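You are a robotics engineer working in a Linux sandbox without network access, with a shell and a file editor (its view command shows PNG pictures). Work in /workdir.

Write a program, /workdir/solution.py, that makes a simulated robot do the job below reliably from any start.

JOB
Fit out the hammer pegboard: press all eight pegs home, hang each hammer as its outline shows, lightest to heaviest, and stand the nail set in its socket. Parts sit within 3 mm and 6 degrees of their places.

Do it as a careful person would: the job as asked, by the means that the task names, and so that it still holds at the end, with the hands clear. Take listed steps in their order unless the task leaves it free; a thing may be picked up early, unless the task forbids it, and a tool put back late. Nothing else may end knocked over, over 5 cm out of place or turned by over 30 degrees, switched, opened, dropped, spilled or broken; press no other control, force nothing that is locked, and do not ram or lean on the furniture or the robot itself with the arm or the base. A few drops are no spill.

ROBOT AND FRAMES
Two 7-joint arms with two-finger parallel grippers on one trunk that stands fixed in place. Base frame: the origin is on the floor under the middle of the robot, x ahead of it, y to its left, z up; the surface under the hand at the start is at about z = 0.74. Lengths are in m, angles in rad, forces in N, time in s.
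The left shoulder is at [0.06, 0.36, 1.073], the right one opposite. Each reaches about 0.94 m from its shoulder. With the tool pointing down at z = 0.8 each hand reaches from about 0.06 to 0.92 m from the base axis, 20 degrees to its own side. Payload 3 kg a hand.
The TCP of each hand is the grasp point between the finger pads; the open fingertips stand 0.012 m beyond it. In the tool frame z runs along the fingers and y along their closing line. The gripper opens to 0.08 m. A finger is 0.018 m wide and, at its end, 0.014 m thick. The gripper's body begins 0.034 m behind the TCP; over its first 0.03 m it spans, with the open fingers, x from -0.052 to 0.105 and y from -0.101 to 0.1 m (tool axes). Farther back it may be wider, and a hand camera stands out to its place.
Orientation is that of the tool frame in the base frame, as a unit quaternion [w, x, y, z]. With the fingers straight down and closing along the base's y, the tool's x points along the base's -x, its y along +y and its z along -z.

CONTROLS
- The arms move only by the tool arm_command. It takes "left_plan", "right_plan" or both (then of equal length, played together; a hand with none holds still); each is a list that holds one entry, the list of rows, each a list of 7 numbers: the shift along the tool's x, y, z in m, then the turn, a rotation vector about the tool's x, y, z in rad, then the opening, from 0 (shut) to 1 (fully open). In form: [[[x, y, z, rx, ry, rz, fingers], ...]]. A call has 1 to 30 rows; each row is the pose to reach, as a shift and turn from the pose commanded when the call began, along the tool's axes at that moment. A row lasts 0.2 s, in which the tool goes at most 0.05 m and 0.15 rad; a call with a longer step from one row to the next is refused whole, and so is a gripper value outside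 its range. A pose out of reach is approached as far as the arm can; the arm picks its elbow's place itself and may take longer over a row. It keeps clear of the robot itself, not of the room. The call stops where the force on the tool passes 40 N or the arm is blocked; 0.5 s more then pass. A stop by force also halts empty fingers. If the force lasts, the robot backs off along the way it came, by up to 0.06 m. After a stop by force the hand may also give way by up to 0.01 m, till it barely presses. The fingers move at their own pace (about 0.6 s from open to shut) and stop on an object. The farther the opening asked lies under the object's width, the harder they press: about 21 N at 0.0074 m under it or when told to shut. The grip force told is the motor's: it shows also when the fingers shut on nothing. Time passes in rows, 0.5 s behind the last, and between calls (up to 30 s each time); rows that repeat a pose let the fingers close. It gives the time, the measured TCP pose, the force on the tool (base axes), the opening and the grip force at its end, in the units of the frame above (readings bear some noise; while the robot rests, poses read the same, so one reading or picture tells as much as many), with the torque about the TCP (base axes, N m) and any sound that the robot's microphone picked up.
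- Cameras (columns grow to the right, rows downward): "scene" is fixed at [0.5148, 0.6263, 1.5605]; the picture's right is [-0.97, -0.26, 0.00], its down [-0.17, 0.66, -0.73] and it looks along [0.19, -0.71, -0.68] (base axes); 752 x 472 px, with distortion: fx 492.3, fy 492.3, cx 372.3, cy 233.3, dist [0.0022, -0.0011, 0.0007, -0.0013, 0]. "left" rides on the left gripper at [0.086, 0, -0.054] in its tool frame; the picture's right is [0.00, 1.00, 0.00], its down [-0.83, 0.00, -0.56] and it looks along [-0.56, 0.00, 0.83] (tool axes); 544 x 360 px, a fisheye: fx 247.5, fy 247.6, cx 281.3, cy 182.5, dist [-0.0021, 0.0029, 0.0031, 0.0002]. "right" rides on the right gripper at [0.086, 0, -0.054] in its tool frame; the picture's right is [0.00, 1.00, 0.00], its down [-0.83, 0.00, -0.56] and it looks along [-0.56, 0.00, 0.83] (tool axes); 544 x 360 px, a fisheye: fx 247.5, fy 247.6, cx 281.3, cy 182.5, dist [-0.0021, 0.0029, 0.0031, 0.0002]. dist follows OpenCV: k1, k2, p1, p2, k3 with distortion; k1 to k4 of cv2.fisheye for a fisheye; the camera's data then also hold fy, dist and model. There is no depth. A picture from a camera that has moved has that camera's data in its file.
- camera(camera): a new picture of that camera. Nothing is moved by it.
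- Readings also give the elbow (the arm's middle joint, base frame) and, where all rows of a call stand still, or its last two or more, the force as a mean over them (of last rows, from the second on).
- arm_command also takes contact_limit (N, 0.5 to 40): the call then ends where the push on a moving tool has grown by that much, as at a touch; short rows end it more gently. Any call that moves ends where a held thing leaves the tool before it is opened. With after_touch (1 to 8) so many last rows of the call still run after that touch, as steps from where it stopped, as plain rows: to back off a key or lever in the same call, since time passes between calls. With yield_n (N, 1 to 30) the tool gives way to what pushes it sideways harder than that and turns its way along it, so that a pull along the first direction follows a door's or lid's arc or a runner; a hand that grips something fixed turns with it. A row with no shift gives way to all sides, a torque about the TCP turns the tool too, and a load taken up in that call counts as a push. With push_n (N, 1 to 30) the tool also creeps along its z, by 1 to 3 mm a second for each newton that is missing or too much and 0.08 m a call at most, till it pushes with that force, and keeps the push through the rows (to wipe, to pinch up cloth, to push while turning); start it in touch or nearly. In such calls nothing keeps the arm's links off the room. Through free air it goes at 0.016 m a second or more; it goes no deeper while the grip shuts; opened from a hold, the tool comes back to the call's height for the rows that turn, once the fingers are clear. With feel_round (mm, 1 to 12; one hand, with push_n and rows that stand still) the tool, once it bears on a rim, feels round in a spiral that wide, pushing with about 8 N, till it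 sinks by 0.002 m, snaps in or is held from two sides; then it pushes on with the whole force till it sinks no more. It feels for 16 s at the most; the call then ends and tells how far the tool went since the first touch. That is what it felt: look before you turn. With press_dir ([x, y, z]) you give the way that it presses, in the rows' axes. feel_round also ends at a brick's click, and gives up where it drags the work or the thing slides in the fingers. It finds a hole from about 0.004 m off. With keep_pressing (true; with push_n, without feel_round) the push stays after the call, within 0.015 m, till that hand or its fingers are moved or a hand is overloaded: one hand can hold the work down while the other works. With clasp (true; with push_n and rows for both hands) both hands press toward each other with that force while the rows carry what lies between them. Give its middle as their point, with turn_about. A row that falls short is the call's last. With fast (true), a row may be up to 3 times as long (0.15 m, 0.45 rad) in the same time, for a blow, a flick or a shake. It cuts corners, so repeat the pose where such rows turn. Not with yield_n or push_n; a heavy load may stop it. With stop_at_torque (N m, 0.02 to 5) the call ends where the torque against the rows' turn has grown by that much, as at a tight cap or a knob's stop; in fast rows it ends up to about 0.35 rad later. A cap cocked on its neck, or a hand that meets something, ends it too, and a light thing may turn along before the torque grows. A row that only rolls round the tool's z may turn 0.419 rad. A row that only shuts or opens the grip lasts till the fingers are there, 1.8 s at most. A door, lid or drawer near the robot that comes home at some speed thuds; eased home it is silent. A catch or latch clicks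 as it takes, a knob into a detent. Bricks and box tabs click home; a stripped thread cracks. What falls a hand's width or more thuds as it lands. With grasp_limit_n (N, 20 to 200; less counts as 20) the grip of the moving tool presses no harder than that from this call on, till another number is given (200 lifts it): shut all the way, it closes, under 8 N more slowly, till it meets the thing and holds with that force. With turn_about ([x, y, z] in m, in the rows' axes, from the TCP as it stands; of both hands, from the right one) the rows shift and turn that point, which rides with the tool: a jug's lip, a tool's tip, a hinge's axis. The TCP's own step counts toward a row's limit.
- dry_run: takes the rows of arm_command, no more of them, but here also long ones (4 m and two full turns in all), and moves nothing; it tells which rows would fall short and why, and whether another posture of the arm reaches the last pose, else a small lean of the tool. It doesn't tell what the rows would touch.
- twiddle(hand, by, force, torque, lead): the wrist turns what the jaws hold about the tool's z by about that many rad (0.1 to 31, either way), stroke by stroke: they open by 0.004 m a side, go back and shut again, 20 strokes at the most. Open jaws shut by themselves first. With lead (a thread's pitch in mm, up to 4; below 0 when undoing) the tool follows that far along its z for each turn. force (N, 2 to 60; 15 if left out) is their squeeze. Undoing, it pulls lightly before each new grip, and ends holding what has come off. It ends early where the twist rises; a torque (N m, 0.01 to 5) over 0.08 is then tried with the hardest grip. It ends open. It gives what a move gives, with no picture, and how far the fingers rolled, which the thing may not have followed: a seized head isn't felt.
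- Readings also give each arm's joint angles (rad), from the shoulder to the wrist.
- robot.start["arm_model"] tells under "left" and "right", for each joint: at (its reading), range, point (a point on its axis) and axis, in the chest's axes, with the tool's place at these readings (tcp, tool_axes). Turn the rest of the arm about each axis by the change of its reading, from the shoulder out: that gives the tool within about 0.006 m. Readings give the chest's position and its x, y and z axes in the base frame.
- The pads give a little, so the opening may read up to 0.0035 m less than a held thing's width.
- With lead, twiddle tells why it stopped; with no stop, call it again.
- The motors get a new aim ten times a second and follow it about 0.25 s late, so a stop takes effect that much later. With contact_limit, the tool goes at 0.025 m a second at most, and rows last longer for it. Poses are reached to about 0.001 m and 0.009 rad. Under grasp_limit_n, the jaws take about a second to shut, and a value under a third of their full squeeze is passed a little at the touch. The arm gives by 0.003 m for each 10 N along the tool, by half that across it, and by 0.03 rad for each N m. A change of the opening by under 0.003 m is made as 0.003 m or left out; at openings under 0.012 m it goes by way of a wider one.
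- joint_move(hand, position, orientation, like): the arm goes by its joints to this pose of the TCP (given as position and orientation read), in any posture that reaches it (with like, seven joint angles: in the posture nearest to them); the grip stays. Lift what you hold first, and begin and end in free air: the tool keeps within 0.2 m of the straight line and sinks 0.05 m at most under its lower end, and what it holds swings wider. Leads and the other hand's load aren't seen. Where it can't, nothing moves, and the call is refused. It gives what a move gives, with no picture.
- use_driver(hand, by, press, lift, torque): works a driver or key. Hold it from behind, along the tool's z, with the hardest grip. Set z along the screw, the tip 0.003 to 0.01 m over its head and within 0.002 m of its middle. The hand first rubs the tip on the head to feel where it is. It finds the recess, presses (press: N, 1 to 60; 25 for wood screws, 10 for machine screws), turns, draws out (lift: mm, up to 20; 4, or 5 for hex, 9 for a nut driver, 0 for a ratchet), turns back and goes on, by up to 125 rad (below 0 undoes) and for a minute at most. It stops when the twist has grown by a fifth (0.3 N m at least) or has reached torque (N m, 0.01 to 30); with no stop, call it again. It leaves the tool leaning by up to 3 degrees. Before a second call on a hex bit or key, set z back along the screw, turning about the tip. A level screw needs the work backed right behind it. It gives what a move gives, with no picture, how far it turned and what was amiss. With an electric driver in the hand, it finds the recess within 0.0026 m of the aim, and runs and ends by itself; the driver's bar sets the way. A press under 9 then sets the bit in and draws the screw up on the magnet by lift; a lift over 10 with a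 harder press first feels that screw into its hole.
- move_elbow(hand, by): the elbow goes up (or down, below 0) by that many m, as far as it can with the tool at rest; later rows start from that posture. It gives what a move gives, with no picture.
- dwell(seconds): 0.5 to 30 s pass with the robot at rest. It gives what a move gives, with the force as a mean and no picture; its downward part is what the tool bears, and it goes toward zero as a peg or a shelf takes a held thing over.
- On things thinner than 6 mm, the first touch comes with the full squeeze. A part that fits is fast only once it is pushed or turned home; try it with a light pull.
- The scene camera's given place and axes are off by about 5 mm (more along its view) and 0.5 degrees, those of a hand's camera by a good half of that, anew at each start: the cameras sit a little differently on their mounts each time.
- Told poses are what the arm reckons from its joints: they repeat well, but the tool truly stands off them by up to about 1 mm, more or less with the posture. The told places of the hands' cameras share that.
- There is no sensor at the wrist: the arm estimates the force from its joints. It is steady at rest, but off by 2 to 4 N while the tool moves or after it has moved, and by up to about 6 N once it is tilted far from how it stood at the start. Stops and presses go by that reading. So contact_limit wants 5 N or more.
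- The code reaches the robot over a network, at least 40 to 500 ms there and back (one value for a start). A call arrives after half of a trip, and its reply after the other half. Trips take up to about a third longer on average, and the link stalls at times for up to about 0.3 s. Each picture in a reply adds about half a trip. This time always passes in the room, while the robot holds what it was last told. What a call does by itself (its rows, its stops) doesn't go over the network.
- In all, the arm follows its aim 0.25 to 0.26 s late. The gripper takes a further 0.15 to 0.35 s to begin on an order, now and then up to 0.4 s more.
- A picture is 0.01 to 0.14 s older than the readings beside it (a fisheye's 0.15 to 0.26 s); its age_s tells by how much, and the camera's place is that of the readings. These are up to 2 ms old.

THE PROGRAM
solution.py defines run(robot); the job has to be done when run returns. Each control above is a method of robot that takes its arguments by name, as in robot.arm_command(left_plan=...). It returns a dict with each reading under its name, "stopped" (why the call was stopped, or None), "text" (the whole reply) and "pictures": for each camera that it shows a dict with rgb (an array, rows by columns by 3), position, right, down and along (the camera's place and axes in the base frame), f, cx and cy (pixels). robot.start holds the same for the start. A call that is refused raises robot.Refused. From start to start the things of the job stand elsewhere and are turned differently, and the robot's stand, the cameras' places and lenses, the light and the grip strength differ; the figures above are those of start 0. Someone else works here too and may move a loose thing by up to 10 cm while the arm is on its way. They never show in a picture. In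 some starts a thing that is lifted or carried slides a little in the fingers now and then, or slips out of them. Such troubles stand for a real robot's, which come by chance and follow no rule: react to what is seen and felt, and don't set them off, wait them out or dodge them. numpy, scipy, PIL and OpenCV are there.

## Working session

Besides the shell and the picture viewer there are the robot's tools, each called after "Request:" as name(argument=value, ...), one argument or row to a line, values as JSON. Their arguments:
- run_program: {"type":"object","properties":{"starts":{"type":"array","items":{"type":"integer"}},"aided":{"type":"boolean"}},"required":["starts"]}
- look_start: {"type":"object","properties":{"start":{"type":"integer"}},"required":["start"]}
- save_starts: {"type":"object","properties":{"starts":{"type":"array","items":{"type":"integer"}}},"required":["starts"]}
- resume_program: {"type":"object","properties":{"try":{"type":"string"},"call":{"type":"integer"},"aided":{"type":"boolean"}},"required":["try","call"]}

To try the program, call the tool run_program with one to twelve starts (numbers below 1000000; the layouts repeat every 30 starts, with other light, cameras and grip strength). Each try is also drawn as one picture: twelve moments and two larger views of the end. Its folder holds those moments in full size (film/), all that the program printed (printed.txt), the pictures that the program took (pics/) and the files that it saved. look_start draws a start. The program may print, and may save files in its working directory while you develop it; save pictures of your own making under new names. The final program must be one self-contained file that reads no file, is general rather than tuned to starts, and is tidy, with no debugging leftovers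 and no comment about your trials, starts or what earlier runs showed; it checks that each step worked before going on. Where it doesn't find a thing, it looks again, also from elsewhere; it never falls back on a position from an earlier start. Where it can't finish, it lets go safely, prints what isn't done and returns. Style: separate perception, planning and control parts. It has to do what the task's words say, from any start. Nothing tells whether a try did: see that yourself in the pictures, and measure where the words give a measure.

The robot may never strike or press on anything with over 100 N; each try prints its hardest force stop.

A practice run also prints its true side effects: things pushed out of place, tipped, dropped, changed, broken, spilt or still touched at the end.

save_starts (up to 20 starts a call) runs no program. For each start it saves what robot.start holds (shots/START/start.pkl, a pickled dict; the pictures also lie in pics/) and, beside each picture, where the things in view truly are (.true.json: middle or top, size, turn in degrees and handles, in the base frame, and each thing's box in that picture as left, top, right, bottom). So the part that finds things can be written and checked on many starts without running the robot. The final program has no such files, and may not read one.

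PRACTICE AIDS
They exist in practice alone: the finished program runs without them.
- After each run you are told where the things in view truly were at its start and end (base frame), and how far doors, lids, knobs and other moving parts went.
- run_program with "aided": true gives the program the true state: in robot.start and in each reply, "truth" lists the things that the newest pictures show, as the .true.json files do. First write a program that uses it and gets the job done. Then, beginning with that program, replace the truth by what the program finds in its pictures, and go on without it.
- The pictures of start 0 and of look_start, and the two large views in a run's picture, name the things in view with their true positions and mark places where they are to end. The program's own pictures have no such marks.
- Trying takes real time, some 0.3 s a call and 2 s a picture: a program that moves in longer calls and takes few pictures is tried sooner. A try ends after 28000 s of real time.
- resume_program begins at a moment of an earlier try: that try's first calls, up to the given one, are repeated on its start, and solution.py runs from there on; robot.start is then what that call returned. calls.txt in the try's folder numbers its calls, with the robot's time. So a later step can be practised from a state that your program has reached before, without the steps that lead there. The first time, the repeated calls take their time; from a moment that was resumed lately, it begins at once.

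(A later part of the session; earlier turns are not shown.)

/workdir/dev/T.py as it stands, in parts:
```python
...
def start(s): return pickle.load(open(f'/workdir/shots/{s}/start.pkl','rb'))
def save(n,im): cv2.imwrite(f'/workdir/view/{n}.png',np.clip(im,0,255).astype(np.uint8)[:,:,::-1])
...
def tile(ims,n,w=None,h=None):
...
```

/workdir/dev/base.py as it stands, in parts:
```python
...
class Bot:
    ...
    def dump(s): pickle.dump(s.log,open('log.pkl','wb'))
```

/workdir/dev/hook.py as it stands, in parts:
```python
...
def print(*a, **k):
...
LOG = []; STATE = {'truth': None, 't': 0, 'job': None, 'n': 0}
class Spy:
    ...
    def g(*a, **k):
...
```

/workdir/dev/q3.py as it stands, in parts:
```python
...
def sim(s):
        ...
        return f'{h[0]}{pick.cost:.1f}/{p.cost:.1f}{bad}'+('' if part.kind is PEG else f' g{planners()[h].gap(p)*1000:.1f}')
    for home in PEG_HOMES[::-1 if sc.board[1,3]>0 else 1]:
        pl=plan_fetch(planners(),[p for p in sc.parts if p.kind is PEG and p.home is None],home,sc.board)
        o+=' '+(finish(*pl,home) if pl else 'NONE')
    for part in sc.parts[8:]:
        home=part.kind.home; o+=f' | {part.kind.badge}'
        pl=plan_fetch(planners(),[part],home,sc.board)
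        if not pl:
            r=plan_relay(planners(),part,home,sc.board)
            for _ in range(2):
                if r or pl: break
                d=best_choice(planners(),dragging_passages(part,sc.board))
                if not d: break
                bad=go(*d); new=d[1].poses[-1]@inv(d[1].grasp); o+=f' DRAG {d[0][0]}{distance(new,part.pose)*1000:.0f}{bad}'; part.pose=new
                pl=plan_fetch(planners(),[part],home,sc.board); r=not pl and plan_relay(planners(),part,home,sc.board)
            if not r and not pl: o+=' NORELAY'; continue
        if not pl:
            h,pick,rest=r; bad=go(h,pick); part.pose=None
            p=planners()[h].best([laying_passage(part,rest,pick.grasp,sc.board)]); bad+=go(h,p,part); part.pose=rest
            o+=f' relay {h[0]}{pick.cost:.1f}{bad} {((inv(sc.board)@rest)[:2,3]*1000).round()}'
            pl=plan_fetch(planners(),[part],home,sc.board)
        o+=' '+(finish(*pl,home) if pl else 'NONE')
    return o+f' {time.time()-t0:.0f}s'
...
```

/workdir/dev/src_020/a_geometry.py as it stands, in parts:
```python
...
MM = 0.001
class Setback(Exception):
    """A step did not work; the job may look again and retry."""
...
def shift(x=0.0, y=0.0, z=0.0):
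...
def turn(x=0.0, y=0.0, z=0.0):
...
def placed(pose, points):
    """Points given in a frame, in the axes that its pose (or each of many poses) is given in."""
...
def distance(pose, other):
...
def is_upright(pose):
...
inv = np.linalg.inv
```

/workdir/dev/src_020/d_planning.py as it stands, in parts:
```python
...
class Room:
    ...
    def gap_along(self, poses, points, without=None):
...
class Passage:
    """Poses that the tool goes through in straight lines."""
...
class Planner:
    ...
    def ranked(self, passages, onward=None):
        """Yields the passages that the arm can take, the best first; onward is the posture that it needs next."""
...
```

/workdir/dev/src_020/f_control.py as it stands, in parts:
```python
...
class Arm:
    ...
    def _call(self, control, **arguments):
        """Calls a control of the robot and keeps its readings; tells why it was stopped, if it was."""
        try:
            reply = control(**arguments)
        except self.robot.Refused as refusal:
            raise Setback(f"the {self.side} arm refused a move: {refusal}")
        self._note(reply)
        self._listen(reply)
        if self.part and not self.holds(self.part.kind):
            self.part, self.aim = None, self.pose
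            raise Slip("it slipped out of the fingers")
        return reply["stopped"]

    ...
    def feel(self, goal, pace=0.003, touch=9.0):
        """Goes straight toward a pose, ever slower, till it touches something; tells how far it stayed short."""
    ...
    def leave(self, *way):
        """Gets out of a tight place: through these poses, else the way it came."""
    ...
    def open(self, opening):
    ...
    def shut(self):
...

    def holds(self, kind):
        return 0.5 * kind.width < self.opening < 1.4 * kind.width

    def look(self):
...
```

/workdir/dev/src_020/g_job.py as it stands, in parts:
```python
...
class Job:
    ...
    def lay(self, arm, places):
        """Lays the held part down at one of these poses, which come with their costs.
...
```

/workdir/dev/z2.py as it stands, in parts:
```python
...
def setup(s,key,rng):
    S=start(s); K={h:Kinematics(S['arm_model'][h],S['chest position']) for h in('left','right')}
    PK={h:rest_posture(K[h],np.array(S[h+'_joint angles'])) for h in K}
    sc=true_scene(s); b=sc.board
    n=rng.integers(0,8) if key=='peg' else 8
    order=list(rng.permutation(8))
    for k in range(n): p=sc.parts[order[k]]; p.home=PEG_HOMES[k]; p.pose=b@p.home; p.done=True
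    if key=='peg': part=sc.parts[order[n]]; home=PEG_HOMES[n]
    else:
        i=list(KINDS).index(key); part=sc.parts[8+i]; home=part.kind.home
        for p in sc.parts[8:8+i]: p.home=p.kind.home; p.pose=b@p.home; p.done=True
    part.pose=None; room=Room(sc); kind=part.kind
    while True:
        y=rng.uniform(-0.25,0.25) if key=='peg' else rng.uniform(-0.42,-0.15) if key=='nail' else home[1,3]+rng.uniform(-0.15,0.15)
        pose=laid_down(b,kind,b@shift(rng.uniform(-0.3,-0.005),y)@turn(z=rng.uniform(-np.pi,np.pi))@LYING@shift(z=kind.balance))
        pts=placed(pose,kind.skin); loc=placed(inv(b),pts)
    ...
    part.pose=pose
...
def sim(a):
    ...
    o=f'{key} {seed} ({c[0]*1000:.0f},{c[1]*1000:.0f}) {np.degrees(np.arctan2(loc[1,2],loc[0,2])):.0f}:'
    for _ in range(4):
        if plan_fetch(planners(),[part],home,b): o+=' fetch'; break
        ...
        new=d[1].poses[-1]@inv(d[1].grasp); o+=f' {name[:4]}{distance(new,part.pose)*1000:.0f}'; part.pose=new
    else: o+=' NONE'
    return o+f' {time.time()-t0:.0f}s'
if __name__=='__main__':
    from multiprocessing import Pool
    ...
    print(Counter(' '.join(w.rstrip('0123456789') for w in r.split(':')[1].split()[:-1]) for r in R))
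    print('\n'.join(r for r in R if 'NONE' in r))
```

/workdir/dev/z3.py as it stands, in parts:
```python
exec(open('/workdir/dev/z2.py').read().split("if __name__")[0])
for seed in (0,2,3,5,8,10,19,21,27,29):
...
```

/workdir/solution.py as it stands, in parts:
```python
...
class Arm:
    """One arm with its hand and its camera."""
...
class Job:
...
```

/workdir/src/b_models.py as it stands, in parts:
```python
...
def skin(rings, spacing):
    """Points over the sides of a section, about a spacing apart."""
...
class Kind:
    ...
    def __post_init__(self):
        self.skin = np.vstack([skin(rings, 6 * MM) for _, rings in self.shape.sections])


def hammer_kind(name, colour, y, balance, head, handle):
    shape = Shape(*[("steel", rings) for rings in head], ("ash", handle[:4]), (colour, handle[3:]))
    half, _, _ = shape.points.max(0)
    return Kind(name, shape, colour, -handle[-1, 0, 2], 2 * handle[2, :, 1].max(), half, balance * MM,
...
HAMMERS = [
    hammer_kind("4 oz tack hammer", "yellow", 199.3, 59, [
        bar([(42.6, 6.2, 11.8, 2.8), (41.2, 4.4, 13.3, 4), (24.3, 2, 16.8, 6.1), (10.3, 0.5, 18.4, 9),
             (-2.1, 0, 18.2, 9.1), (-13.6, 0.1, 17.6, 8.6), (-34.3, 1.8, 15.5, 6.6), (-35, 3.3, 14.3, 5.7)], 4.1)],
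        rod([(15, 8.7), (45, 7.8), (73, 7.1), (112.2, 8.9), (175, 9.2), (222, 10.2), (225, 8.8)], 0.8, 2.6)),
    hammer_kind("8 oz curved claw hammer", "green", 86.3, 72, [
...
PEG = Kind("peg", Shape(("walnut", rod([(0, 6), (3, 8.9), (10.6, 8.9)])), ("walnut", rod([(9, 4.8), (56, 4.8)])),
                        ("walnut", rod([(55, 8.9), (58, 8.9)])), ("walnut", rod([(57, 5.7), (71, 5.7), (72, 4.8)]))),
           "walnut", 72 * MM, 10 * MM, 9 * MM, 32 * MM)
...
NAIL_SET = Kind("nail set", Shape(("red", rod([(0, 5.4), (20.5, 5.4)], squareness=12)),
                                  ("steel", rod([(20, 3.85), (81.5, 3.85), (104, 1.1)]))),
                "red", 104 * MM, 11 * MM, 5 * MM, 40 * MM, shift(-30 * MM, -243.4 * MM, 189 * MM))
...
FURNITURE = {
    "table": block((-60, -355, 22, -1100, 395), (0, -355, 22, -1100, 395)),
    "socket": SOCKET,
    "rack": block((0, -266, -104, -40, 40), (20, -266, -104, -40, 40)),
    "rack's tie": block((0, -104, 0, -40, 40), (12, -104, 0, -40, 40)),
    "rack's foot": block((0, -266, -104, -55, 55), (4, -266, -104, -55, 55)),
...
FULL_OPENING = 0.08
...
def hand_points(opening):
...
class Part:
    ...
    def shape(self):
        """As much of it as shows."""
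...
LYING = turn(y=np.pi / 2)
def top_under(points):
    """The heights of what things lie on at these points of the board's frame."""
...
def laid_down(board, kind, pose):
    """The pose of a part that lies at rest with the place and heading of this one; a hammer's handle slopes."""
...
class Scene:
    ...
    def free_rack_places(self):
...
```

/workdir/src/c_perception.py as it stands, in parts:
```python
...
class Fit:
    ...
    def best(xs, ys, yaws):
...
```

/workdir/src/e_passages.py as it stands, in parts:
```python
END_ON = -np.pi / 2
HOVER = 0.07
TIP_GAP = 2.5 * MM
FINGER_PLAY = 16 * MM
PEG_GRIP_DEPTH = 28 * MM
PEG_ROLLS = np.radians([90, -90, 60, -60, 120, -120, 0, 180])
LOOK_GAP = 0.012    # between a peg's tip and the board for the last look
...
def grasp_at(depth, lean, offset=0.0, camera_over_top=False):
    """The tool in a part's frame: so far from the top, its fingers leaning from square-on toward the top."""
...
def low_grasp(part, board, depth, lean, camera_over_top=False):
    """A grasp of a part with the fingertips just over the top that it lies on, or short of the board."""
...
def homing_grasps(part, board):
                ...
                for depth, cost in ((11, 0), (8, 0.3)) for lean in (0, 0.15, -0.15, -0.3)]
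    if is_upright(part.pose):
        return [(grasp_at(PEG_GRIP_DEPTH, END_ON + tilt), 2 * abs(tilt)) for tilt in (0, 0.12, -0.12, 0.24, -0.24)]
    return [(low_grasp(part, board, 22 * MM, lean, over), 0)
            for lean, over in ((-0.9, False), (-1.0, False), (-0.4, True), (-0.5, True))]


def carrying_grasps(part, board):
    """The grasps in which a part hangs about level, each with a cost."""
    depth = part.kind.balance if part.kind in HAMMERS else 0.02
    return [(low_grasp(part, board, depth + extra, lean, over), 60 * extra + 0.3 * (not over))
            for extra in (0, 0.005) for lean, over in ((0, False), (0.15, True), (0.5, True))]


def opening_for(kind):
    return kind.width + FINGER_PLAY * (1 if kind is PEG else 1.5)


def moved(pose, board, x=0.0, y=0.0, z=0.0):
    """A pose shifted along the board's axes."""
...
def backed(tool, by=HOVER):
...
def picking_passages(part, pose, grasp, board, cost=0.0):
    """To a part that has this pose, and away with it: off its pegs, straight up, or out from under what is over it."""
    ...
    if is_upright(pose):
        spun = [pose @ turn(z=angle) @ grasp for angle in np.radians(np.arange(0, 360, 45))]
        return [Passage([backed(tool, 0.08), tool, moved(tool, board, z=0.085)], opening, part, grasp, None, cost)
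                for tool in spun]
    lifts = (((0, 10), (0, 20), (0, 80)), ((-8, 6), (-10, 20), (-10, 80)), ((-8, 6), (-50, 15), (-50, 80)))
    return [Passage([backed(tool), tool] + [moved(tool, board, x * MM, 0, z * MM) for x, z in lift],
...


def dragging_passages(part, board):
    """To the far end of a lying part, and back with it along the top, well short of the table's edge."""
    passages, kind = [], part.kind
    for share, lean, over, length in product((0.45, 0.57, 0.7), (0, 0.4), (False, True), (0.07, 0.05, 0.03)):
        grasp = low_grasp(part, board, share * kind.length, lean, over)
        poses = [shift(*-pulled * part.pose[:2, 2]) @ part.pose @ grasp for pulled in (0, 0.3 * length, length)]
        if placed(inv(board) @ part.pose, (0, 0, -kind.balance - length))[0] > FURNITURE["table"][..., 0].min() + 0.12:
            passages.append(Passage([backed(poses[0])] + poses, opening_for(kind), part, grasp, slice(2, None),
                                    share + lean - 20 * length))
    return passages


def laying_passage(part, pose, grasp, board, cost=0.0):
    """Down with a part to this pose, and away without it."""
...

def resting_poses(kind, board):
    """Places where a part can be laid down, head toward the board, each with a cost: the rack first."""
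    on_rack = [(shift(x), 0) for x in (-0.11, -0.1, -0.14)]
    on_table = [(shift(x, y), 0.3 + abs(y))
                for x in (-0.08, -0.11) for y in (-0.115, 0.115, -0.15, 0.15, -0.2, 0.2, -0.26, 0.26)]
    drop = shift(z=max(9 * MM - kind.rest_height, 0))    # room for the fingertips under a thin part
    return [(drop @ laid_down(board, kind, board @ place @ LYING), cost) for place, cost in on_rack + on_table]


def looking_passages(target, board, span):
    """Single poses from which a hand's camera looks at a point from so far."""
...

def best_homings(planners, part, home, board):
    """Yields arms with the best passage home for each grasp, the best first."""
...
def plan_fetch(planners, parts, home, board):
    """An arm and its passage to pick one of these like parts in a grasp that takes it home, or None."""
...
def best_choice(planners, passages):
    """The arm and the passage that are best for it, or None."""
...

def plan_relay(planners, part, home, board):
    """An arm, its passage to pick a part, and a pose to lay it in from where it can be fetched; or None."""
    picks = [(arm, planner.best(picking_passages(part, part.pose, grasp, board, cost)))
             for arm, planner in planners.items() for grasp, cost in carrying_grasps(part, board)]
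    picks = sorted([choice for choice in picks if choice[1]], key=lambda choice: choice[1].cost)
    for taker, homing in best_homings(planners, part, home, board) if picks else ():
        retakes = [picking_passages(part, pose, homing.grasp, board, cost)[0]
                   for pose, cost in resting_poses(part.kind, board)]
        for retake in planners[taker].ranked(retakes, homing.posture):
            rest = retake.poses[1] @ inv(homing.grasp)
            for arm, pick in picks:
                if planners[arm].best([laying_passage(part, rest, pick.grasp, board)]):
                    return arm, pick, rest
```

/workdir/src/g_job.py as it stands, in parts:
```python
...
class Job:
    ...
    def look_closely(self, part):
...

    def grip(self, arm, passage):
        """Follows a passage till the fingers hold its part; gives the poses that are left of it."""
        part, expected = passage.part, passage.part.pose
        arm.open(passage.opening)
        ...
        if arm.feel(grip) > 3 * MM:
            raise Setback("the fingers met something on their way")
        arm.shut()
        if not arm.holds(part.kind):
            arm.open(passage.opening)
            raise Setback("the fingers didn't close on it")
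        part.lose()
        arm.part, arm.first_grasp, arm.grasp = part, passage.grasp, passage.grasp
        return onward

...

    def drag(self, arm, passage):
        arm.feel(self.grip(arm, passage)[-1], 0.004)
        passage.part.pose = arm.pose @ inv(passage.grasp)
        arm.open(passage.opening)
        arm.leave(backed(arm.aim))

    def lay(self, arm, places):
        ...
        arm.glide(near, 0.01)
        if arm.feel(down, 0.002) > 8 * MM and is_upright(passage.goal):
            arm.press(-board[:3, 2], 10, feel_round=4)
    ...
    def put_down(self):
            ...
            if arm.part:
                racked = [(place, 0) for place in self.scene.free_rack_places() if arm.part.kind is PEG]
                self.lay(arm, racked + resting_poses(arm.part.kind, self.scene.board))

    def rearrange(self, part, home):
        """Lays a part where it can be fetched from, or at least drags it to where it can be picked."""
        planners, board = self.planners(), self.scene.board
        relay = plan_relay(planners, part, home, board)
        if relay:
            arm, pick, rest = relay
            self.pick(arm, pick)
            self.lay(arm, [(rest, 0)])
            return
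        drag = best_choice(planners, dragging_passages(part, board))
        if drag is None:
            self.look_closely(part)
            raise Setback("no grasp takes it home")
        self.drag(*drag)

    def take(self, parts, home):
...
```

```bash
cd /workdir && export OMP_NUM_THREADS=1 && cat > dev/ed.py <<'E'
import glob
def sub(a,b):
    hits=[f for f in sorted(glob.glob('/workdir/src/*.py')) if a in open(f).read()]
    assert len(hits)==1 and open(hits[0]).read().count(a)==1,(a,hits)
    s=open(hits[0]).read(); open(hits[0],'w').write(s.replace(a,b))
E
python3 - <<'E'
exec(open('/workdir/dev/ed.py').read())
sub('''    if is_upright(part.pose):
        return [(grasp_at(PEG_GRIP_DEPTH, END_ON + tilt), 2 * abs(tilt)) for tilt in (0, 0.12, -0.12, 0.24, -0.24)]
    return [(low_grasp(part, board, 22 * MM, lean, over), 0)
            for lean, over in ((-0.9, False), (-1.0, False), (-0.4, True), (-0.5, True))]
''','''    return [(grasp_at(PEG_GRIP_DEPTH, END_ON + tilt), 2 * abs(tilt)) for tilt in (0, 0.12, -0.12, 0.24, -0.24)]
''')
sub('''    """The grasps in which a part hangs about level, each with a cost."""
    depth = part.kind.balance if part.kind in HAMMERS else 0.02
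''','''    """The grasps in which a lying part can be moved without pivoting, each with a cost."""
    if part.kind is PEG:    # to stand it up, the palm has to be on the side of the knob
        return [(low_grasp(part, board, depth, lean, over), 0)
                for depth in (0.025, 0.035) for lean, over in ((-0.5, True), (-0.35, True), (-0.7, False), (0, True), (0, False))]
    depth = part.kind.balance if part.kind in HAMMERS else 0.02
''')
sub('''        spun = [pose @ turn(z=angle) @ grasp for angle in np.radians(np.arange(0, 360, 45))]
        return [Passage([backed(tool, 0.08), tool, moved(tool, board, z=0.085)], opening, part, grasp, None, cost)
                for tool in spun]
''','''        return [Passage([backed(tool, 0.08), tool, moved(tool, board, z=0.085)], opening, part, grasp, None, cost)
                for tool in pose @ SPINS @ grasp]
''')
sub('''PEG_ROLLS = np''','''SPINS = np.array([turn(z=angle) for angle in np.radians(np.arange(0, 360, 45))])
PEG_ROLLS = np''')
sub('''def dragging_passages(part, board):
    """To the far end of a lying part, and back with it along the top, well short of the table's edge."""
    passages, kind = [], part.kind
    for share, lean, over, length in product((0.45, 0.57, 0.7), (0, 0.4), (False, True), (0.07, 0.05, 0.03)):
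        grasp = low_grasp(part, board, share * kind.length, lean, over)
        poses = [shift(*-pulled * part.pose[:2, 2]) @ part.pose @ grasp for pulled in (0, 0.3 * length, length)]
        if placed(inv(board) @ part.pose, (0, 0, -kind.balance - length))[0] > FURNITURE["table"][..., 0].min() + 0.12:
            passages.append(Passage([backed(poses[0])] + poses, opening_for(kind), part, grasp, slice(2, None),
                                    share + lean - 20 * length))
    return passages
''','''def sliding_passages(part, board, tool, stroke, opening, cost):
    """To a pose at a lying part, and on with it along the top; none if that ends near the table's edge."""
    if placed(inv(board) @ shift(*stroke) @ part.pose, (0, 0, -part.kind.balance))[0] < SAFE_FROM_EDGE:
        return []
    poses = [backed(tool)] + [shift(*share * stroke) @ tool for share in (0, 0.3, 1)]
    return [Passage(poses, opening, part, inv(part.pose) @ tool, slice(2, None), cost)]


def dragging_passages(part, board):
    """With the far end of a lying part between the fingers, back along its length."""
    passages, kind = [], part.kind
    for share, lean, over, length in product((0.45, 0.57, 0.7), (0, 0.4), (False, True), (0.07, 0.05, 0.03)):
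        tool = part.pose @ low_grasp(part, board, share * kind.length, lean, over)
        passages += sliding_passages(part, board, tool, -length * part.pose[:2, 2], opening_for(kind),
                                     share + lean - 20 * length)
    return passages


def raking_passages(part, board):
    """With the fingertips behind a lying part, away from the board or along it."""
    passages, kind = [], part.kind
    middle = placed(inv(board) @ part.pose, (0, 0, -kind.balance))
    for heading, lean, over in product(np.radians(np.arange(-90, 91, 22.5)), (0, 0.45), (0, np.pi)):
        frame = board @ shift(*middle[:2], top_under(middle) + TIP_GAP) @ turn(z=heading)
        x, y, z = placed(inv(frame) @ part.pose, kind.skin).T
        behind = (x + z * np.tan(lean))[abs(y) < kind.width / 2 + 0.016].max() + 3 * MM
        tool = frame @ shift(behind) @ turn(y=np.pi - lean) @ shift(-9 * MM, 0, -12 * MM) @ turn(z=over)
        for length in (0.04, 0.07, 0.11):
            passages += sliding_passages(part, board, tool, -length * frame[:2, 0], kind.width,
                                         lean + abs(frame[:3, 0] @ part.pose[:3, 2]) + 4 * length)
    return passages
''')
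sub('''HOVER = 0.07
''','''HOVER = 0.07
SAFE_FROM_EDGE = FURNITURE["table"][..., 0].min() + 0.12
''')
sub('''def resting_poses(kind, board):
    """Places where a part can be laid down, head toward the board, each with a cost: the rack first."""
    on_rack = [(shift(x), 0) for x in (-0.11, -0.1, -0.14)]
    on_table = [(shift(x, y), 0.3 + abs(y))
                for x in (-0.08, -0.11) for y in (-0.115, 0.115, -0.15, 0.15, -0.2, 0.2, -0.26, 0.26)]
''','''def resting_poses(kind, scene):
    """Poses in which a part can be put down, each with a cost: the rack first."""
    board = scene.board
    if kind is PEG:
        on_top = laid_down(board, PEG, board @ shift(-0.22) @ turn(z=np.pi) @ LYING)
        return [(pose, 0) for place in scene.free_rack_places() for pose in place @ SPINS] + [(on_top, 5)]
    on_rack = [(shift(x), 0) for x in (-0.11, -0.1, -0.14)]
    on_table = [(shift(x, y), 0.3 + abs(y))
                for x in (-0.08, -0.11) for y in (-0.115, 0.115, -0.15, 0.15, -0.2, 0.2, -0.26, 0.26)]
''')
sub('''def plan_relay(planners, part, home, board):
    """An arm, its passage to pick a part, and a pose to lay it in from where it can be fetched; or None."""
    picks = [(arm, planner.best(picking_passages(part, part.pose, grasp, board, cost)))
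             for arm, planner in planners.items() for grasp, cost in carrying_grasps(part, board)]
    picks = sorted([choice for choice in picks if choice[1]], key=lambda choice: choice[1].cost)
    for taker, homing in best_homings(planners, part, home, board) if picks else ():
        retakes = [picking_passages(part, pose, homing.grasp, board, cost)[0]
                   for pose, cost in resting_poses(part.kind, board)]
        for retake in planners[taker].ranked(retakes, homing.posture):
            rest = retake.poses[1] @ inv(homing.grasp)
            for arm, pick in picks:
                if planners[arm].best([laying_passage(part, rest, pick.grasp, board)]):
                    return arm, pick, rest
''','''def fetching_places(planners, part, home, scene):
    """Yields lists of resting poses, with their costs, from which a part can be fetched home; the best first."""
    rests = resting_poses(part.kind, scene)
    if part.kind is PEG:
        yield from (rests[:-1], rests[-1:])
        return
    for arm, homing in best_homings(planners, part, home, scene.board):
        picks = [picking_passages(part, pose, homing.grasp, scene.board, cost)[0] for pose, cost in rests]
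        for pick in planners[arm].ranked(picks, homing.posture):
            yield [(pick.poses[1] @ inv(homing.grasp), 0)]


def plan_relay(planners, part, home, scene):
    """An arm, its passage to pick a part, and poses to put it down in from where it can be fetched; or None."""
    board = scene.board
    picks = [(arm, planner.best(picking_passages(part, part.pose, grasp, board, cost)))
             for arm, planner in planners.items() for grasp, cost in carrying_grasps(part, board)]
    picks = sorted([choice for choice in picks if choice[1]], key=lambda choice: choice[1].cost)
    for places in fetching_places(planners, part, home, scene) if picks else ():
        for arm, pick in picks:
            if planners[arm].best([laying_passage(part, pose, pick.grasp, board) for pose, _ in places]):
                return arm, pick, places


def plan_rake(planners, part, board):
    """An arm and its passage to rake a part, if it can be to where the hand has room to take it; or None."""
    room, passages = next(iter(planners.values())).room, raking_passages(part, board)
    hand = placed(low_grasp(part, board, part.kind.balance, 0), hand_points(opening_for(part.kind)))
    for passage in passages:
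        passage.cost += 5 * (room.gap_along([passage.poses[-1] @ inv(passage.grasp)], hand, part) < 4 * MM)
    return best_choice(planners, passages)
''')
sub('''    def grip(self, arm, passage):
        """Follows a passage till the fingers hold its part; gives the poses that are left of it."""
''','''    def approach(self, arm, passage):
        """Follows a passage till the fingers are at its part, which it looks at first; gives the poses that are left."""
''')
sub('''            raise Setback("the fingers met something on their way")
        arm.shut()
''','''            raise Setback("the fingers met something on their way")
        return onward

    def grip(self, arm, passage):
        """Follows a passage till the fingers hold its part; gives the poses that are left."""
        part, onward = passage.part, self.approach(arm, passage)
        arm.shut()
''')
sub('''    def drag(self, arm, passage):
        arm.feel(self.grip(arm, passage)[-1], 0.004)
        passage.part.pose = arm.pose @ inv(passage.grasp)
        arm.open(passage.opening)
        arm.leave(backed(arm.aim))
''','''    def slide(self, arm, passage, gripped):
        """Moves a part along the top that it lies on, between the fingers or before them, and looks where it ends."""
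        arm.feel((self.grip if gripped else self.approach)(arm, passage)[-1], 0.004)
        passage.part.pose = arm.pose @ inv(passage.grasp)
        arm.open(passage.opening)
        arm.leave(backed(arm.aim))
        self.look_closely(passage.part)
''')
sub('''                racked = [(place, 0) for place in self.scene.free_rack_places() if arm.part.kind is PEG]
                self.lay(arm, racked + resting_poses(arm.part.kind, self.scene.board))
''','''                self.lay(arm, resting_poses(arm.part.kind, self.scene))
''')
sub('''        """Lays a part where it can be fetched from, or at least drags it to where it can be picked."""
        planners, board = self.planners(), self.scene.board
        relay = plan_relay(planners, part, home, board)
        if relay:
            arm, pick, rest = relay
            self.pick(arm, pick)
            self.lay(arm, [(rest, 0)])
            return
        drag = best_choice(planners, dragging_passages(part, board))
        if drag is None:
            self.look_closely(part)
            raise Setback("no grasp takes it home")
        self.drag(*drag)
''','''        """Puts a part where it can be fetched from, or at least drags or rakes it to where it can be picked."""
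        planners, board = self.planners(), self.scene.board
        if relay := plan_relay(planners, part, home, self.scene):
            arm, pick, places = relay
            self.pick(arm, pick)
            self.lay(arm, places)
        elif drag := best_choice(planners, dragging_passages(part, board)):
            self.slide(*drag, gripped=True)
        elif rake := plan_rake(planners, part, board):
            self.slide(*rake, gripped=False)
        else:
            self.look_closely(part)
            raise Setback("no grasp takes it home")
''')
E
python3 --version
sed -i 's/plan_relay(planners(),part,home,sc.board)/plan_relay(planners(),part,home,sc)/g; s/h,pick,rest=r;/h,pick,rest=r; rest=rest[0][0];/' dev/q3.py
python3 - <<'E'
s=open('/workdir/dev/z2.py').read()
a=s.index("    for _ in range(4):"); b=s.index("    else: o+=' NONE'")
s=s[:a]+'''    for _ in range(5):
        if plan_fetch(planners(),[part],home,b): o+=' fetch'; break
        r=plan_relay(planners(),part,home,sc)
        if r and key=='peg' and not is_upright(r[2][0][0]): o+=' lay'; part.pose=r[2][0][0]; continue
        if r:
            o+=' relay'
            if key=='peg' and len(sys.argv)>3: g=r[1].grasp; o+=f'_{np.arcsin(g[2,2]):.2f}_{int(g[1,1]<0)}_'
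            break
        name='drag'; d=best_choice(planners(),dragging_passages(part,b))
        if not d: name='rake'; d=plan_rake(planners(),part,b)
        if not d: o+=' NONE'; break
        new=d[1].poses[-1]@inv(d[1].grasp); o+=f' {name[:4]}{distance(new,part.pose)*1000:.0f}'; part.pose=new
'''+s[b:]
s=s.replace("n=rng.integers(0,8) if key=='peg' else 8","n=7 if key=='peg' else 8")
s=s.replace("print('\\n'.join(r for r in R if 'NONE' in r))","print(' | '.join(r.split(' ',1)[1].rsplit(' ',1)[0].replace(' NONE','') for r in R if 'NONE' in r)); print('ok',np.mean(['NONE' not in r for r in R]),'max time',max(int(r.split()[-1][:-1]) for r in R))")
open('/workdir/dev/z2.py','w').write(s)
E
time python3 dev/z2.py peg 100 v; time python3 dev/z2.py nail 60
```

```text
Python 3.13.15
Counter({'relay_-0.35_1_': 37, 'NONE': 30, 'relay_-0.70_0_': 18, 'lay relay_-0.35_1_': 11, 'drag relay_-0.35_1_': 2, 'relay_-0.50_1_': 1, 'rake drag NONE': 1})
1 (-292,25) 91: | 4 (-43,-163) 16: | 9 (-292,209) -23: | 16 (-277,41) 83: | 17 (-105,79) 5: rake40 drag50 | 21 (-48,-145) 72: | 25 (-243,-249) 177: | 26 (-201,174) 146: | 29 (-294,-185) -38: | 33 (-294,152) 9: | 39 (-234,-135) -7: | 42 (-12,-203) 94: | 43 (-78,-138) -85: | 45 (-70,5) 107: | 47 (-21,227) 79: | 51 (-62,-142) 84: | 63 (-205,-82) 2: | 66 (-50,-14) -143: | 67 (-31,-206) -100: | 68 (-262,96) 9: | 72 (-214,-224) 163: | 74 (-14,124) 100: | 75 (-53,84) 174: | 78 (-49,87) -91: | 83 (-38,-126) -33: | 87 (-84,1) -72: | 89 (-29,-124) -126: | 90 (-263,98) 72: | 91 (-33,167) -78: | 93 (-24,176) -95: | 96 (-32,231) -96:
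ok 0.69 max time 14
Counter({'fetch': 33, 'NONE': 14, 'relay': 4, 'drag fetch': 3, 'drag drag fetch': 2, 'rake fetch': 2, 'drag relay': 1, 'rake rake fetch': 1})
1 (-56,-306) -33: | 2 (-85,-258) -112: | 13 (-21,-399) 41: | 16 (-42,-414) 127: | 17 (-83,-255) -174: | 21 (-17,-390) 63: | 23 (-48,-244) -107: | 27 (-67,-169) -176: | 28 (-203,-406) 135: | 34 (-67,-289) 137: | 39 (-67,-264) -126: | 42 (-12,-395) 94: | 45 (-70,-282) 107: | 58 (-20,-347) -28:
ok 0.7666666666666667 max time 12
real	4m37.777s
user	9m1.048s
sys	0m2.326s

real	1m20.237s
user	2m28.440s
sys	0m0.769s
```

```bash
cd /workdir && export OMP_NUM_THREADS=1 && python3 - <<'E'
exec(open('/workdir/dev/ed.py').read())
s=open('/workdir/src/e_passages.py').read(); a=s.index('def carrying_grasps'); b=s.index('def opening_for')
sub(s[a:b],'''def carrying_grasps(part, board):
    """The grasps in which a lying part hangs about level, each with a cost."""
    depth = {PEG: PEG_GRIP_DEPTH, NAIL_SET: 0.02}.get(part.kind, part.kind.balance)
    ways = ((0.15, True, 0), (0.5, True, 0), (0, False, 0.3),
            (-0.35, True, 2), (-0.7, False, 2), (0, True, 2), (0.4, False, 2.5))
    return [(low_grasp(part, board, depth + extra, lean, over), cost + 60 * extra)
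            for extra in (0, 0.005) for lean, over, cost in ways]


''')
sub('''    """To a pose at a lying part, and on with it along the top; none if that ends near the table's edge."""
    if placed(inv(board) @ shift(*stroke) @ part.pose, (0, 0, -part.kind.balance))[0] < SAFE_FROM_EDGE:
        return []
''','''    """To a pose at a lying part, and on with it along the top; none if that takes it near the table's edge."""
    before, after = placed(inv(board) @ [part.pose, shift(*stroke) @ part.pose], [(0, 0, -part.kind.balance)])[:, 0, 0]
    if after < min(before - MM, SAFE_FROM_EDGE):
        return []
''')
sub("-90, 91, 22.5)), (0, 0.45), (0, np.pi))","-90, 91, 22.5)), (0, 0.4, 0.8), (0, np.pi))")
sub("product((0.45, 0.57, 0.7), (0, 0.4), (False, True)","product((0.45, 0.57, 0.7), (0, 0.4, 0.8), (False, True)")
E
time python3 dev/z2.py peg 100 v; time python3 dev/z2.py nail 60
```

```text
Counter({'relay_-0.35_1_': 38, 'NONE': 31, 'relay_-0.70_0_': 16, 'lay relay_-0.35_1_': 11, 'drag relay_-0.35_1_': 2, 'rake relay_-0.35_1_': 1, 'rake lay relay_-0.35_1_': 1})
4 (-43,-163) 16: | 7 (-42,-100) -178: | 9 (-292,209) -23: | 16 (-277,41) 83: | 21 (-48,-145) 72: | 25 (-243,-249) 177: | 26 (-201,174) 146: | 29 (-294,-185) -38: | 33 (-294,152) 9: | 39 (-234,-135) -7: | 42 (-12,-203) 94: | 43 (-78,-138) -85: | 45 (-70,5) 107: | 47 (-21,227) 79: | 51 (-62,-142) 84: | 55 (-280,224) -3: | 63 (-205,-82) 2: | 66 (-50,-14) -143: | 67 (-31,-206) -100: | 68 (-262,96) 9: | 72 (-214,-224) 163: | 74 (-14,124) 100: | 75 (-53,84) 174: | 78 (-49,87) -91: | 83 (-38,-126) -33: | 87 (-84,1) -72: | 89 (-29,-124) -126: | 90 (-263,98) 72: | 91 (-33,167) -78: | 93 (-24,176) -95: | 96 (-32,231) -96:
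ok 0.69 max time 29
Counter({'fetch': 33, 'NONE': 11, 'relay': 5, 'rake fetch': 4, 'drag relay': 3, 'drag fetch': 3, 'drag drag fetch': 1})
2 (-85,-258) -112: | 13 (-21,-399) 41: | 16 (-42,-414) 127: | 21 (-17,-390) 63: | 23 (-48,-244) -107: | 27 (-67,-169) -176: | 28 (-203,-406) 135: | 34 (-67,-289) 137: | 39 (-67,-264) -126: | 42 (-12,-395) 94: | 58 (-20,-347) -28:
ok 0.8166666666666667 max time 14
real	6m53.129s
user	13m29.657s
sys	0m3.429s

real	1m31.207s
user	2m54.692s
sys	0m0.917s
```

```bash
cd /workdir && export OMP_NUM_THREADS=1 && cat > dev/z4.py <<'E'
exec(open('/workdir/dev/z2.py').read().split("if __name__")[0])
ims=[]
key=sys.argv[1]
for seed in map(int,sys.argv[2:]):
    rng=np.random.default_rng(seed); sc,part,home,planners=setup(seed%30,key,rng); b=sc.board
    c=placed(inv(b)@part.pose,(0,0,-part.kind.balance)); im=np.full((260,260,3),235,np.uint8)
    px=lambda P: np.int32(np.c_[130-(P[:,1]-c[1])*1000,130-(P[:,0]-c[0])*1000])
    for n,r in FURNITURE.items():
        if n!='wall': cv2.polylines(im,[px(r[0])],True,(0,0,0))
    for p in sc.parts:
        for piece in p.shape.pieces: cv2.fillConvexPoly(im,cv2.convexHull(px(placed(inv(b)@p.pose,piece))),(255,0,0) if p is part else (150,150,255) if p.done else (90,90,90))
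    cv2.putText(im,f'{seed} x{b[0,3]:.2f}',(5,250),0,0.5,(0,120,0)); cv2.rectangle(im,(0,0),(259,259),(0,200,0)); ims.append(im)
save('a',tile(ims,6))
E
python3 dev/z4.py peg 4 7 9 16 21 25 26 29 33 39 42 43 45 47 51 55 63 66 67 68 72 74 75 78 83 87 89 90 91 93
```

```text
(no output)
```

View /workdir/view/a.png

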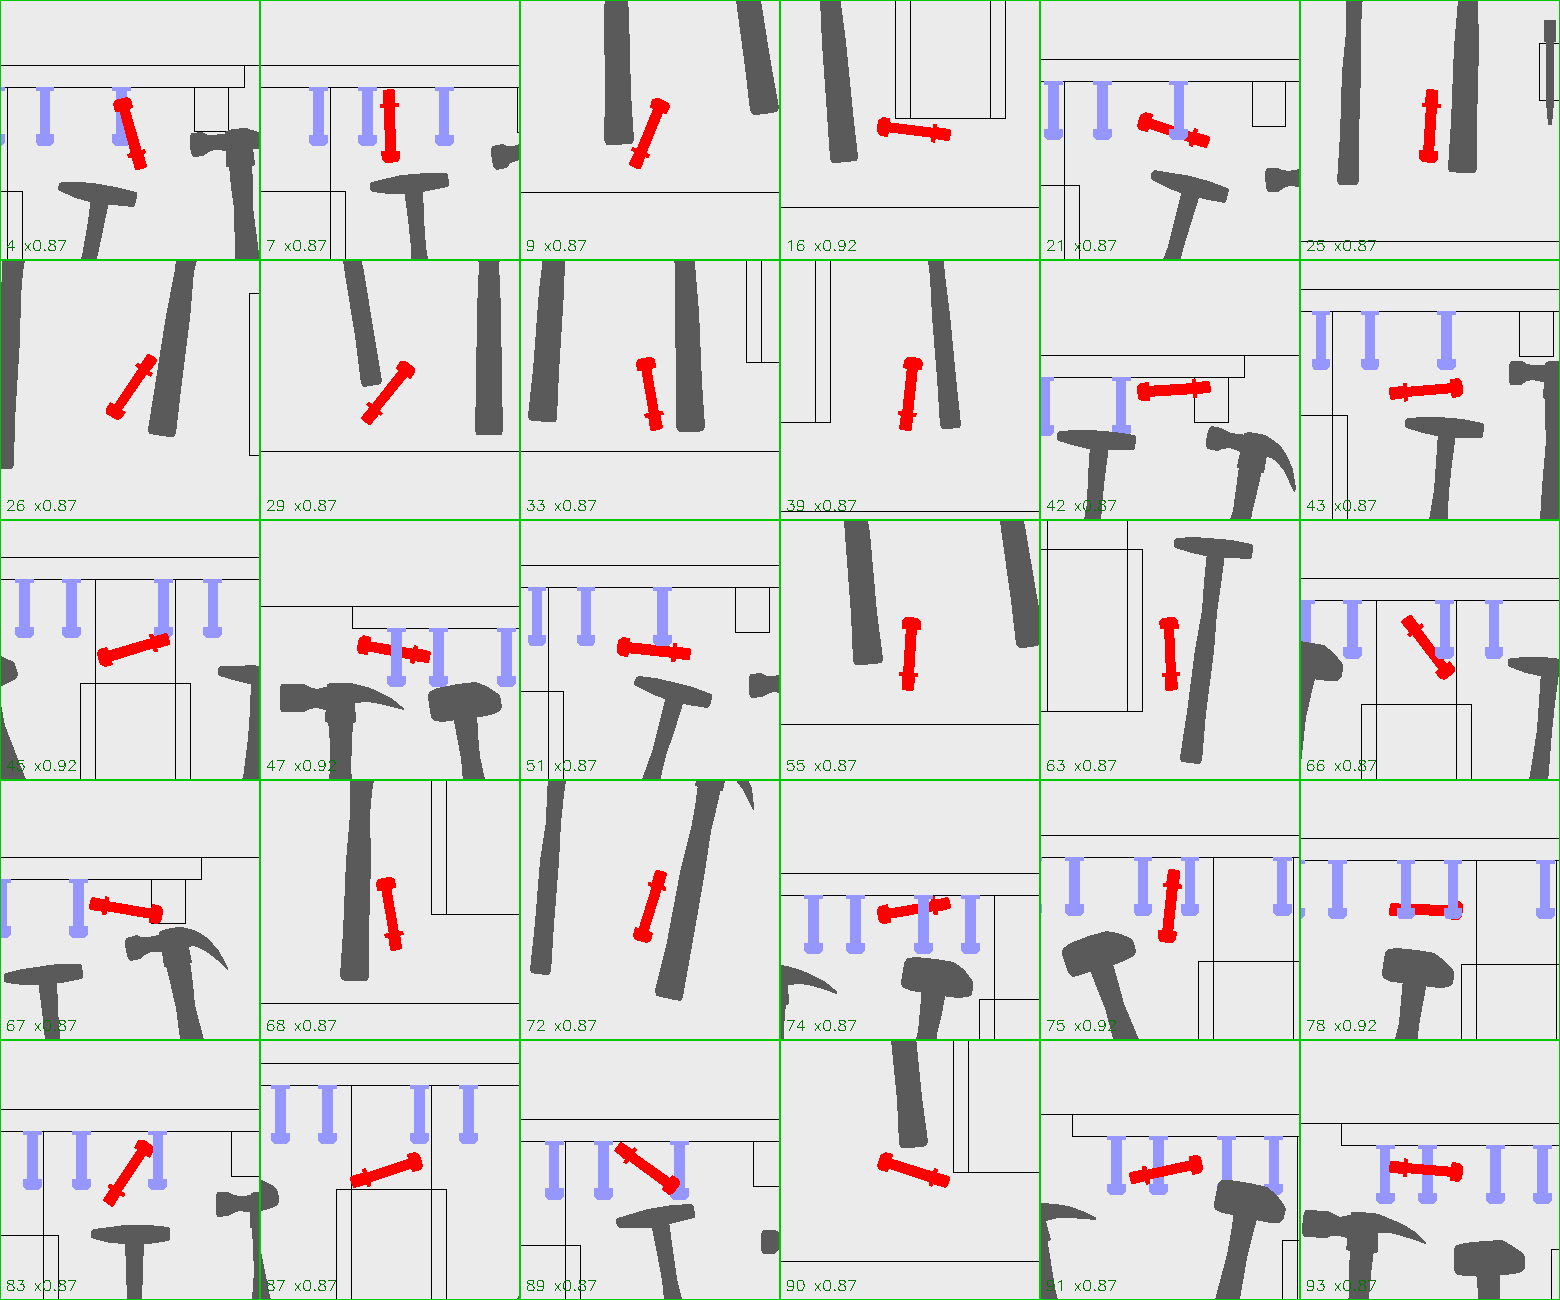

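```bash
cd /workdir && export OMP_NUM_THREADS=1 && grep -n "width\|opening_for" src/*.py | grep -v "^src/c_perc" | cut -c1-170
```

```text
src/b_models.py:65:    width: float          # between the pads
src/d_planning.py:151:        sweeps = [(self.poses[empty], hand_points(self.opening)), (self.poses[holding], hand_points(self.part.kind.width))]
src/e_passages.py:48:def opening_for(kind):
src/e_passages.py:49:    return kind.width + FINGER_PLAY * (1 if kind is PEG else 1.5)
src/e_passages.py:63:    tool, opening = pose @ grasp, opening_for(part.kind)
src/e_passages.py:91:        passages += sliding_passages(part, board, tool, -length * part.pose[:2, 2], opening_for(kind),
src/e_passages.py:103:        behind = (x + z * np.tan(lean))[abs(y) < kind.width / 2 + 0.016].max() + 3 * MM
src/e_passages.py:106:            passages += sliding_passages(part, board, tool, -length * frame[:2, 0], kind.width,
src/e_passages.py:115:                   opening_for(part.kind), part, grasp, slice(2), cost, inv(board) @ pose)
src/e_passages.py:123:                   opening_for(PEG), part, grasp, slice(2), cost, home)
src/e_passages.py:138:                   opening_for(part.kind), part, grasp, slice(3), cost, home)
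src/e_passages.py:146:    return Passage(poses, opening_for(NAIL_SET), part, grasp, slice(3), cost, home)
src/e_passages.py:151:    points = placed(part.kind.home, np.vstack([part.kind.skin, placed(grasp, hand_points(part.kind.width))]))
src/e_passages.py:256:    hand = placed(low_grasp(part, board, part.kind.balance, 0), hand_points(opening_for(part.kind)))
src/f_control.py:134:        return 0.5 * kind.width < self.opening < 1.4 * kind.width
src/g_job.py:377:        arm.open(opening_for(PEG) * 2)
```

```bash
cd /workdir && export OMP_NUM_THREADS=1 && python3 - <<'E'
exec(open('/workdir/dev/ed.py').read())
sub('''    width: float          # between the pads
''','''    width: float          # where it is gripped
''')
sub('''        self.skin = np.vstack([skin(rings, 6 * MM) for _, rings in self.shape.sections])
''','''        self.skin = np.vstack([skin(rings, 6 * MM) for _, rings in self.shape.sections])

    def span(self, grasp):
        """How far apart the pads are when they hold it, from the sides or end to end."""
        return self.length if abs(grasp[2, 1]) > 0.9 else self.width
''')
sub('''        sweeps = [(self.poses[empty], hand_points(self.opening)), (self.poses[holding], hand_points(self.part.kind.width))]
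''','''        span = min(self.part.kind.span(self.grasp), self.opening)
        sweeps = [(self.poses[empty], hand_points(self.opening)), (self.poses[holding], hand_points(span))]
''')
sub('''def opening_for(kind):
    return kind.width + FINGER_PLAY * (1 if kind is PEG else 1.5)
''','''def opening_for(kind, grasp):
    return min(kind.span(grasp) + FINGER_PLAY * (1 if kind is PEG else 1.5), FULL_OPENING)
''')
sub("tool, opening = pose @ grasp, opening_for(part.kind)","tool, opening = pose @ grasp, opening_for(part.kind, grasp)")
sub('''        tool = part.pose @ low_grasp(part, board, share * kind.length, lean, over)
        passages += sliding_passages(part, board, tool, -length * part.pose[:2, 2], opening_for(kind),
''','''        grasp = low_grasp(part, board, share * kind.length, lean, over)
        passages += sliding_passages(part, board, part.pose @ grasp, -length * part.pose[:2, 2], opening_for(kind, grasp),
''')
sub("opening_for(part.kind), part, grasp, slice(2), cost, inv","opening_for(part.kind, grasp), part, grasp, slice(2), cost, inv")
sub("opening_for(PEG), part, grasp","opening_for(PEG, grasp), part, grasp")
sub("opening_for(part.kind), part, grasp, slice(3)","opening_for(part.kind, grasp), part, grasp, slice(3)")
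sub("opening_for(NAIL_SET), part","opening_for(NAIL_SET, grasp), part")
sub('''    hand = placed(low_grasp(part, board, part.kind.balance, 0), hand_points(opening_for(part.kind)))
''','''    grasp = low_grasp(part, board, part.kind.balance, 0)
    hand = placed(grasp, hand_points(opening_for(part.kind, grasp)))
''')
sub('''    def holds(self, kind):
        return 0.5 * kind.width < self.opening < 1.4 * kind.width
''','''    def holds(self, kind, grasp):
        return 0.5 < self.opening / kind.span(grasp) < 1.4
''')
sub("not self.holds(self.part.kind)","not self.holds(self.part.kind, self.grasp)")
sub("not arm.holds(part.kind)","not arm.holds(part.kind, passage.grasp)")
sub("arm.open(opening_for(PEG) * 2)","arm.open(0.05)")
sub('''    return [(low_grasp(part, board, depth + extra, lean, over), cost + 60 * extra)
            for extra in (0, 0.005) for lean, over, cost in ways]
''','''    grasps = [(low_grasp(part, board, depth + extra, lean, over), cost + 60 * extra)
              for extra in (0, 0.005) for lean, over, cost in ways]
    if part.kind is PEG:    # end to end, which needs no room beside it
        grasps += [(shift(*low_grasp(part, board, PEG.length / 2, lean)[:3, 3]) @ LYING @ turn(z=side) @ turn(y=lean),
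                    3 + abs(lean)) for lean in (0, 0.4, -0.4, 0.8, -0.8) for side in (np.pi / 2, -np.pi / 2)]
    return grasps
''')
s=open('/workdir/src/e_passages.py').read(); a=s.index('def resting_poses'); b=s.index('def looking_passages')
sub(s[a:b],'''def lying_places(kind, board):
    """Poses in which a part can be laid down, each with a cost: on the rack first, a tool's top toward the board."""
    if kind is PEG:
        places = [(shift(-0.185) @ turn(z=angle) @ shift(PEG.length / 2), 3) for angle in (np.pi, 1.6, -1.6)]
    else:
        places = [(shift(x), 0) for x in (-0.11, -0.1, -0.14)]
    places += [(shift(x, y), 0.3 + abs(y) + 5 * (kind is PEG))
               for x in (-0.08, -0.11) for y in (-0.115, 0.115, -0.15, 0.15, -0.2, 0.2, -0.26, 0.26)]
    drop = shift(z=max(9 * MM - kind.rest_height, 0))    # room for the fingertips under a thin part
    return [(drop @ laid_down(board, kind, board @ place @ LYING), cost) for place, cost in places]


def standing_places(kind, scene):
    """Poses in which a part can be stood in the rack, each with a cost."""
    return [(pose, 0) for place in scene.free_rack_places() for pose in place @ SPINS if kind is PEG]


''')
sub('''    """Yields lists of resting poses, with their costs, from which a part can be fetched home; the best first."""
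    rests = resting_poses(part.kind, scene)
    if part.kind is PEG:
        yield from (rests[:-1], rests[-1:])
        return
''','''    """Yields lists of places from which a part can be fetched home, the best first.

    A peg has to stand in the rack for that; it is laid down only to be gripped anew.
    """
    rests = lying_places(part.kind, scene.board)
    if part.kind is PEG:
        yield from (standing_places(PEG, scene), rests)
        return
''')
sub('''                self.lay(arm, resting_poses(arm.part.kind, self.scene))
''','''                kind = arm.part.kind
                self.lay(arm, standing_places(kind, self.scene) + lying_places(kind, self.scene.board))
''')
sub("""        if arm.feel(down, 0.002) > 8 * MM""","""        if arm.feel(down, 0.002) > 8 * MM""")
E
python3 - <<'E'
s=open('/workdir/dev/z2.py').read()
s=s.replace("o+=' lay'; part.pose=r[2][0][0]; continue","o+=' lay'+'E'*int(abs(r[1].grasp[2,1])>.9); part.pose=b@planners()[r[0]].best([laying_passage(part,p,r[1].grasp,b,c) for p,c in r[2]]).goal; continue")
open('/workdir/dev/z2.py','w').write(s)
E
time python3 dev/z2.py peg 100
```

```text
Still running in the background as job /tmp/bash_jobs.1000/a1c108708d96 (pid 7275).
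```

```bash
cat /tmp/bash_jobs.1000/a1c108708d96/stdout /tmp/bash_jobs.1000/a1c108708d96/stderr
```

```text
Counter({'relay': 54, 'NONE': 17, 'layE relay': 15, 'lay relay': 12, 'drag relay': 2})
4 (-43,-163) 16: | 7 (-42,-100) -178: | 21 (-48,-145) 72: | 26 (-201,174) 146: | 42 (-12,-203) 94: | 47 (-21,227) 79: | 66 (-50,-14) -143: | 67 (-31,-206) -100: | 68 (-262,96) 9: | 74 (-14,124) 100: | 75 (-53,84) 174: | 78 (-49,87) -91: | 83 (-38,-126) -33: | 89 (-29,-124) -126: | 91 (-33,167) -78: | 93 (-24,176) -95: | 96 (-32,231) -96:
ok 0.83 max time 32

real	10m17.146s
user	20m15.024s
sys	0m4.353s
```

```bash
cd /workdir && export OMP_NUM_THREADS=1 && python3 - <<'E'
exec(open('/workdir/dev/ed.py').read())
sub("for lean in (0, 0.4, -0.4, 0.8, -0.8) for side","for lean in np.linspace(-0.8, 0.8, 7) for side")
E
cat > dev/x_slip.py <<'E'

# ---------------- experiment: open the fingers on purpose on the way home, then let the job recover ----------------
def run(robot):
    STATE['truth'] = robot.start.get('truth'); spy = Spy(robot)
    rng = np.random.default_rng(int(abs(robot.start['left_position'][0]) * 1e4) + SEED)
    plan = DROPS(rng); count = {}; armed = {}
    _take = Job.take
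    def take(self, parts, home):
        arm = _take(self, parts, home); key = arm.part.kind.badge; count[key] = count.get(key, 0) + 1
        armed.clear()
        if count[key] in plan.get(key, ()): armed[arm] = int(rng.integers(1, 5))
        return arm
    Job.take = take
    _call = Arm._call
    def call(self, control, **kw):
        if self in armed and self.part and ('position' in kw or 'seconds' in kw):
            armed[self] -= 1
            if armed[self] <= 0 or 'seconds' in kw:
                del armed[self]
                where = inv(job.scene.board) @ self.pose @ inv(self.grasp)
                builtins.print(f"#{STATE['n']} DROP", self.part.kind.badge, (where[:3, 3] * 1000).round()); print('DROP')
                spy.arm_command(**{f'{self.side}_plan': [[[0, 0, 0, 0, 0, 0, 0.8]] * 6]})
                spy.arm_command(**{f'{self.side}_plan': [[[0, 0, 0, 0, 0, 0, 0]] * 5]})
        return _call(self, control, **kw)
    Arm._call = call
    for name in ('slide', 'lay'):
        def mk(f, name):
            def g(self, arm, *a, **k):
                builtins.print(f"#{STATE['n']}", name, (arm.part or a[0].part).kind.badge, k or ''); return f(self, arm, *a, **k)
            return g
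        setattr(Job, name, mk(getattr(Job, name), name))
    job = Job(spy)
    try: job.run()
    except Exception: traceback.print_exc(file=sys.stdout)
    pickle.dump((robot.start, LOG), open('log.pkl', 'wb'))
    print('calls', STATE['n'], 't', STATE['t'], 'cpu', time.process_time())
SEED = 0
DROPS = lambda rng: {'walnut': [int(rng.integers(1, 9)), 9], 'red': [1, 2]}
E
cat src/[a-z]_*.py dev/hook.py dev/x_slip.py > solution.py; python3 -m py_compile solution.py
```

```text
(no output)
```

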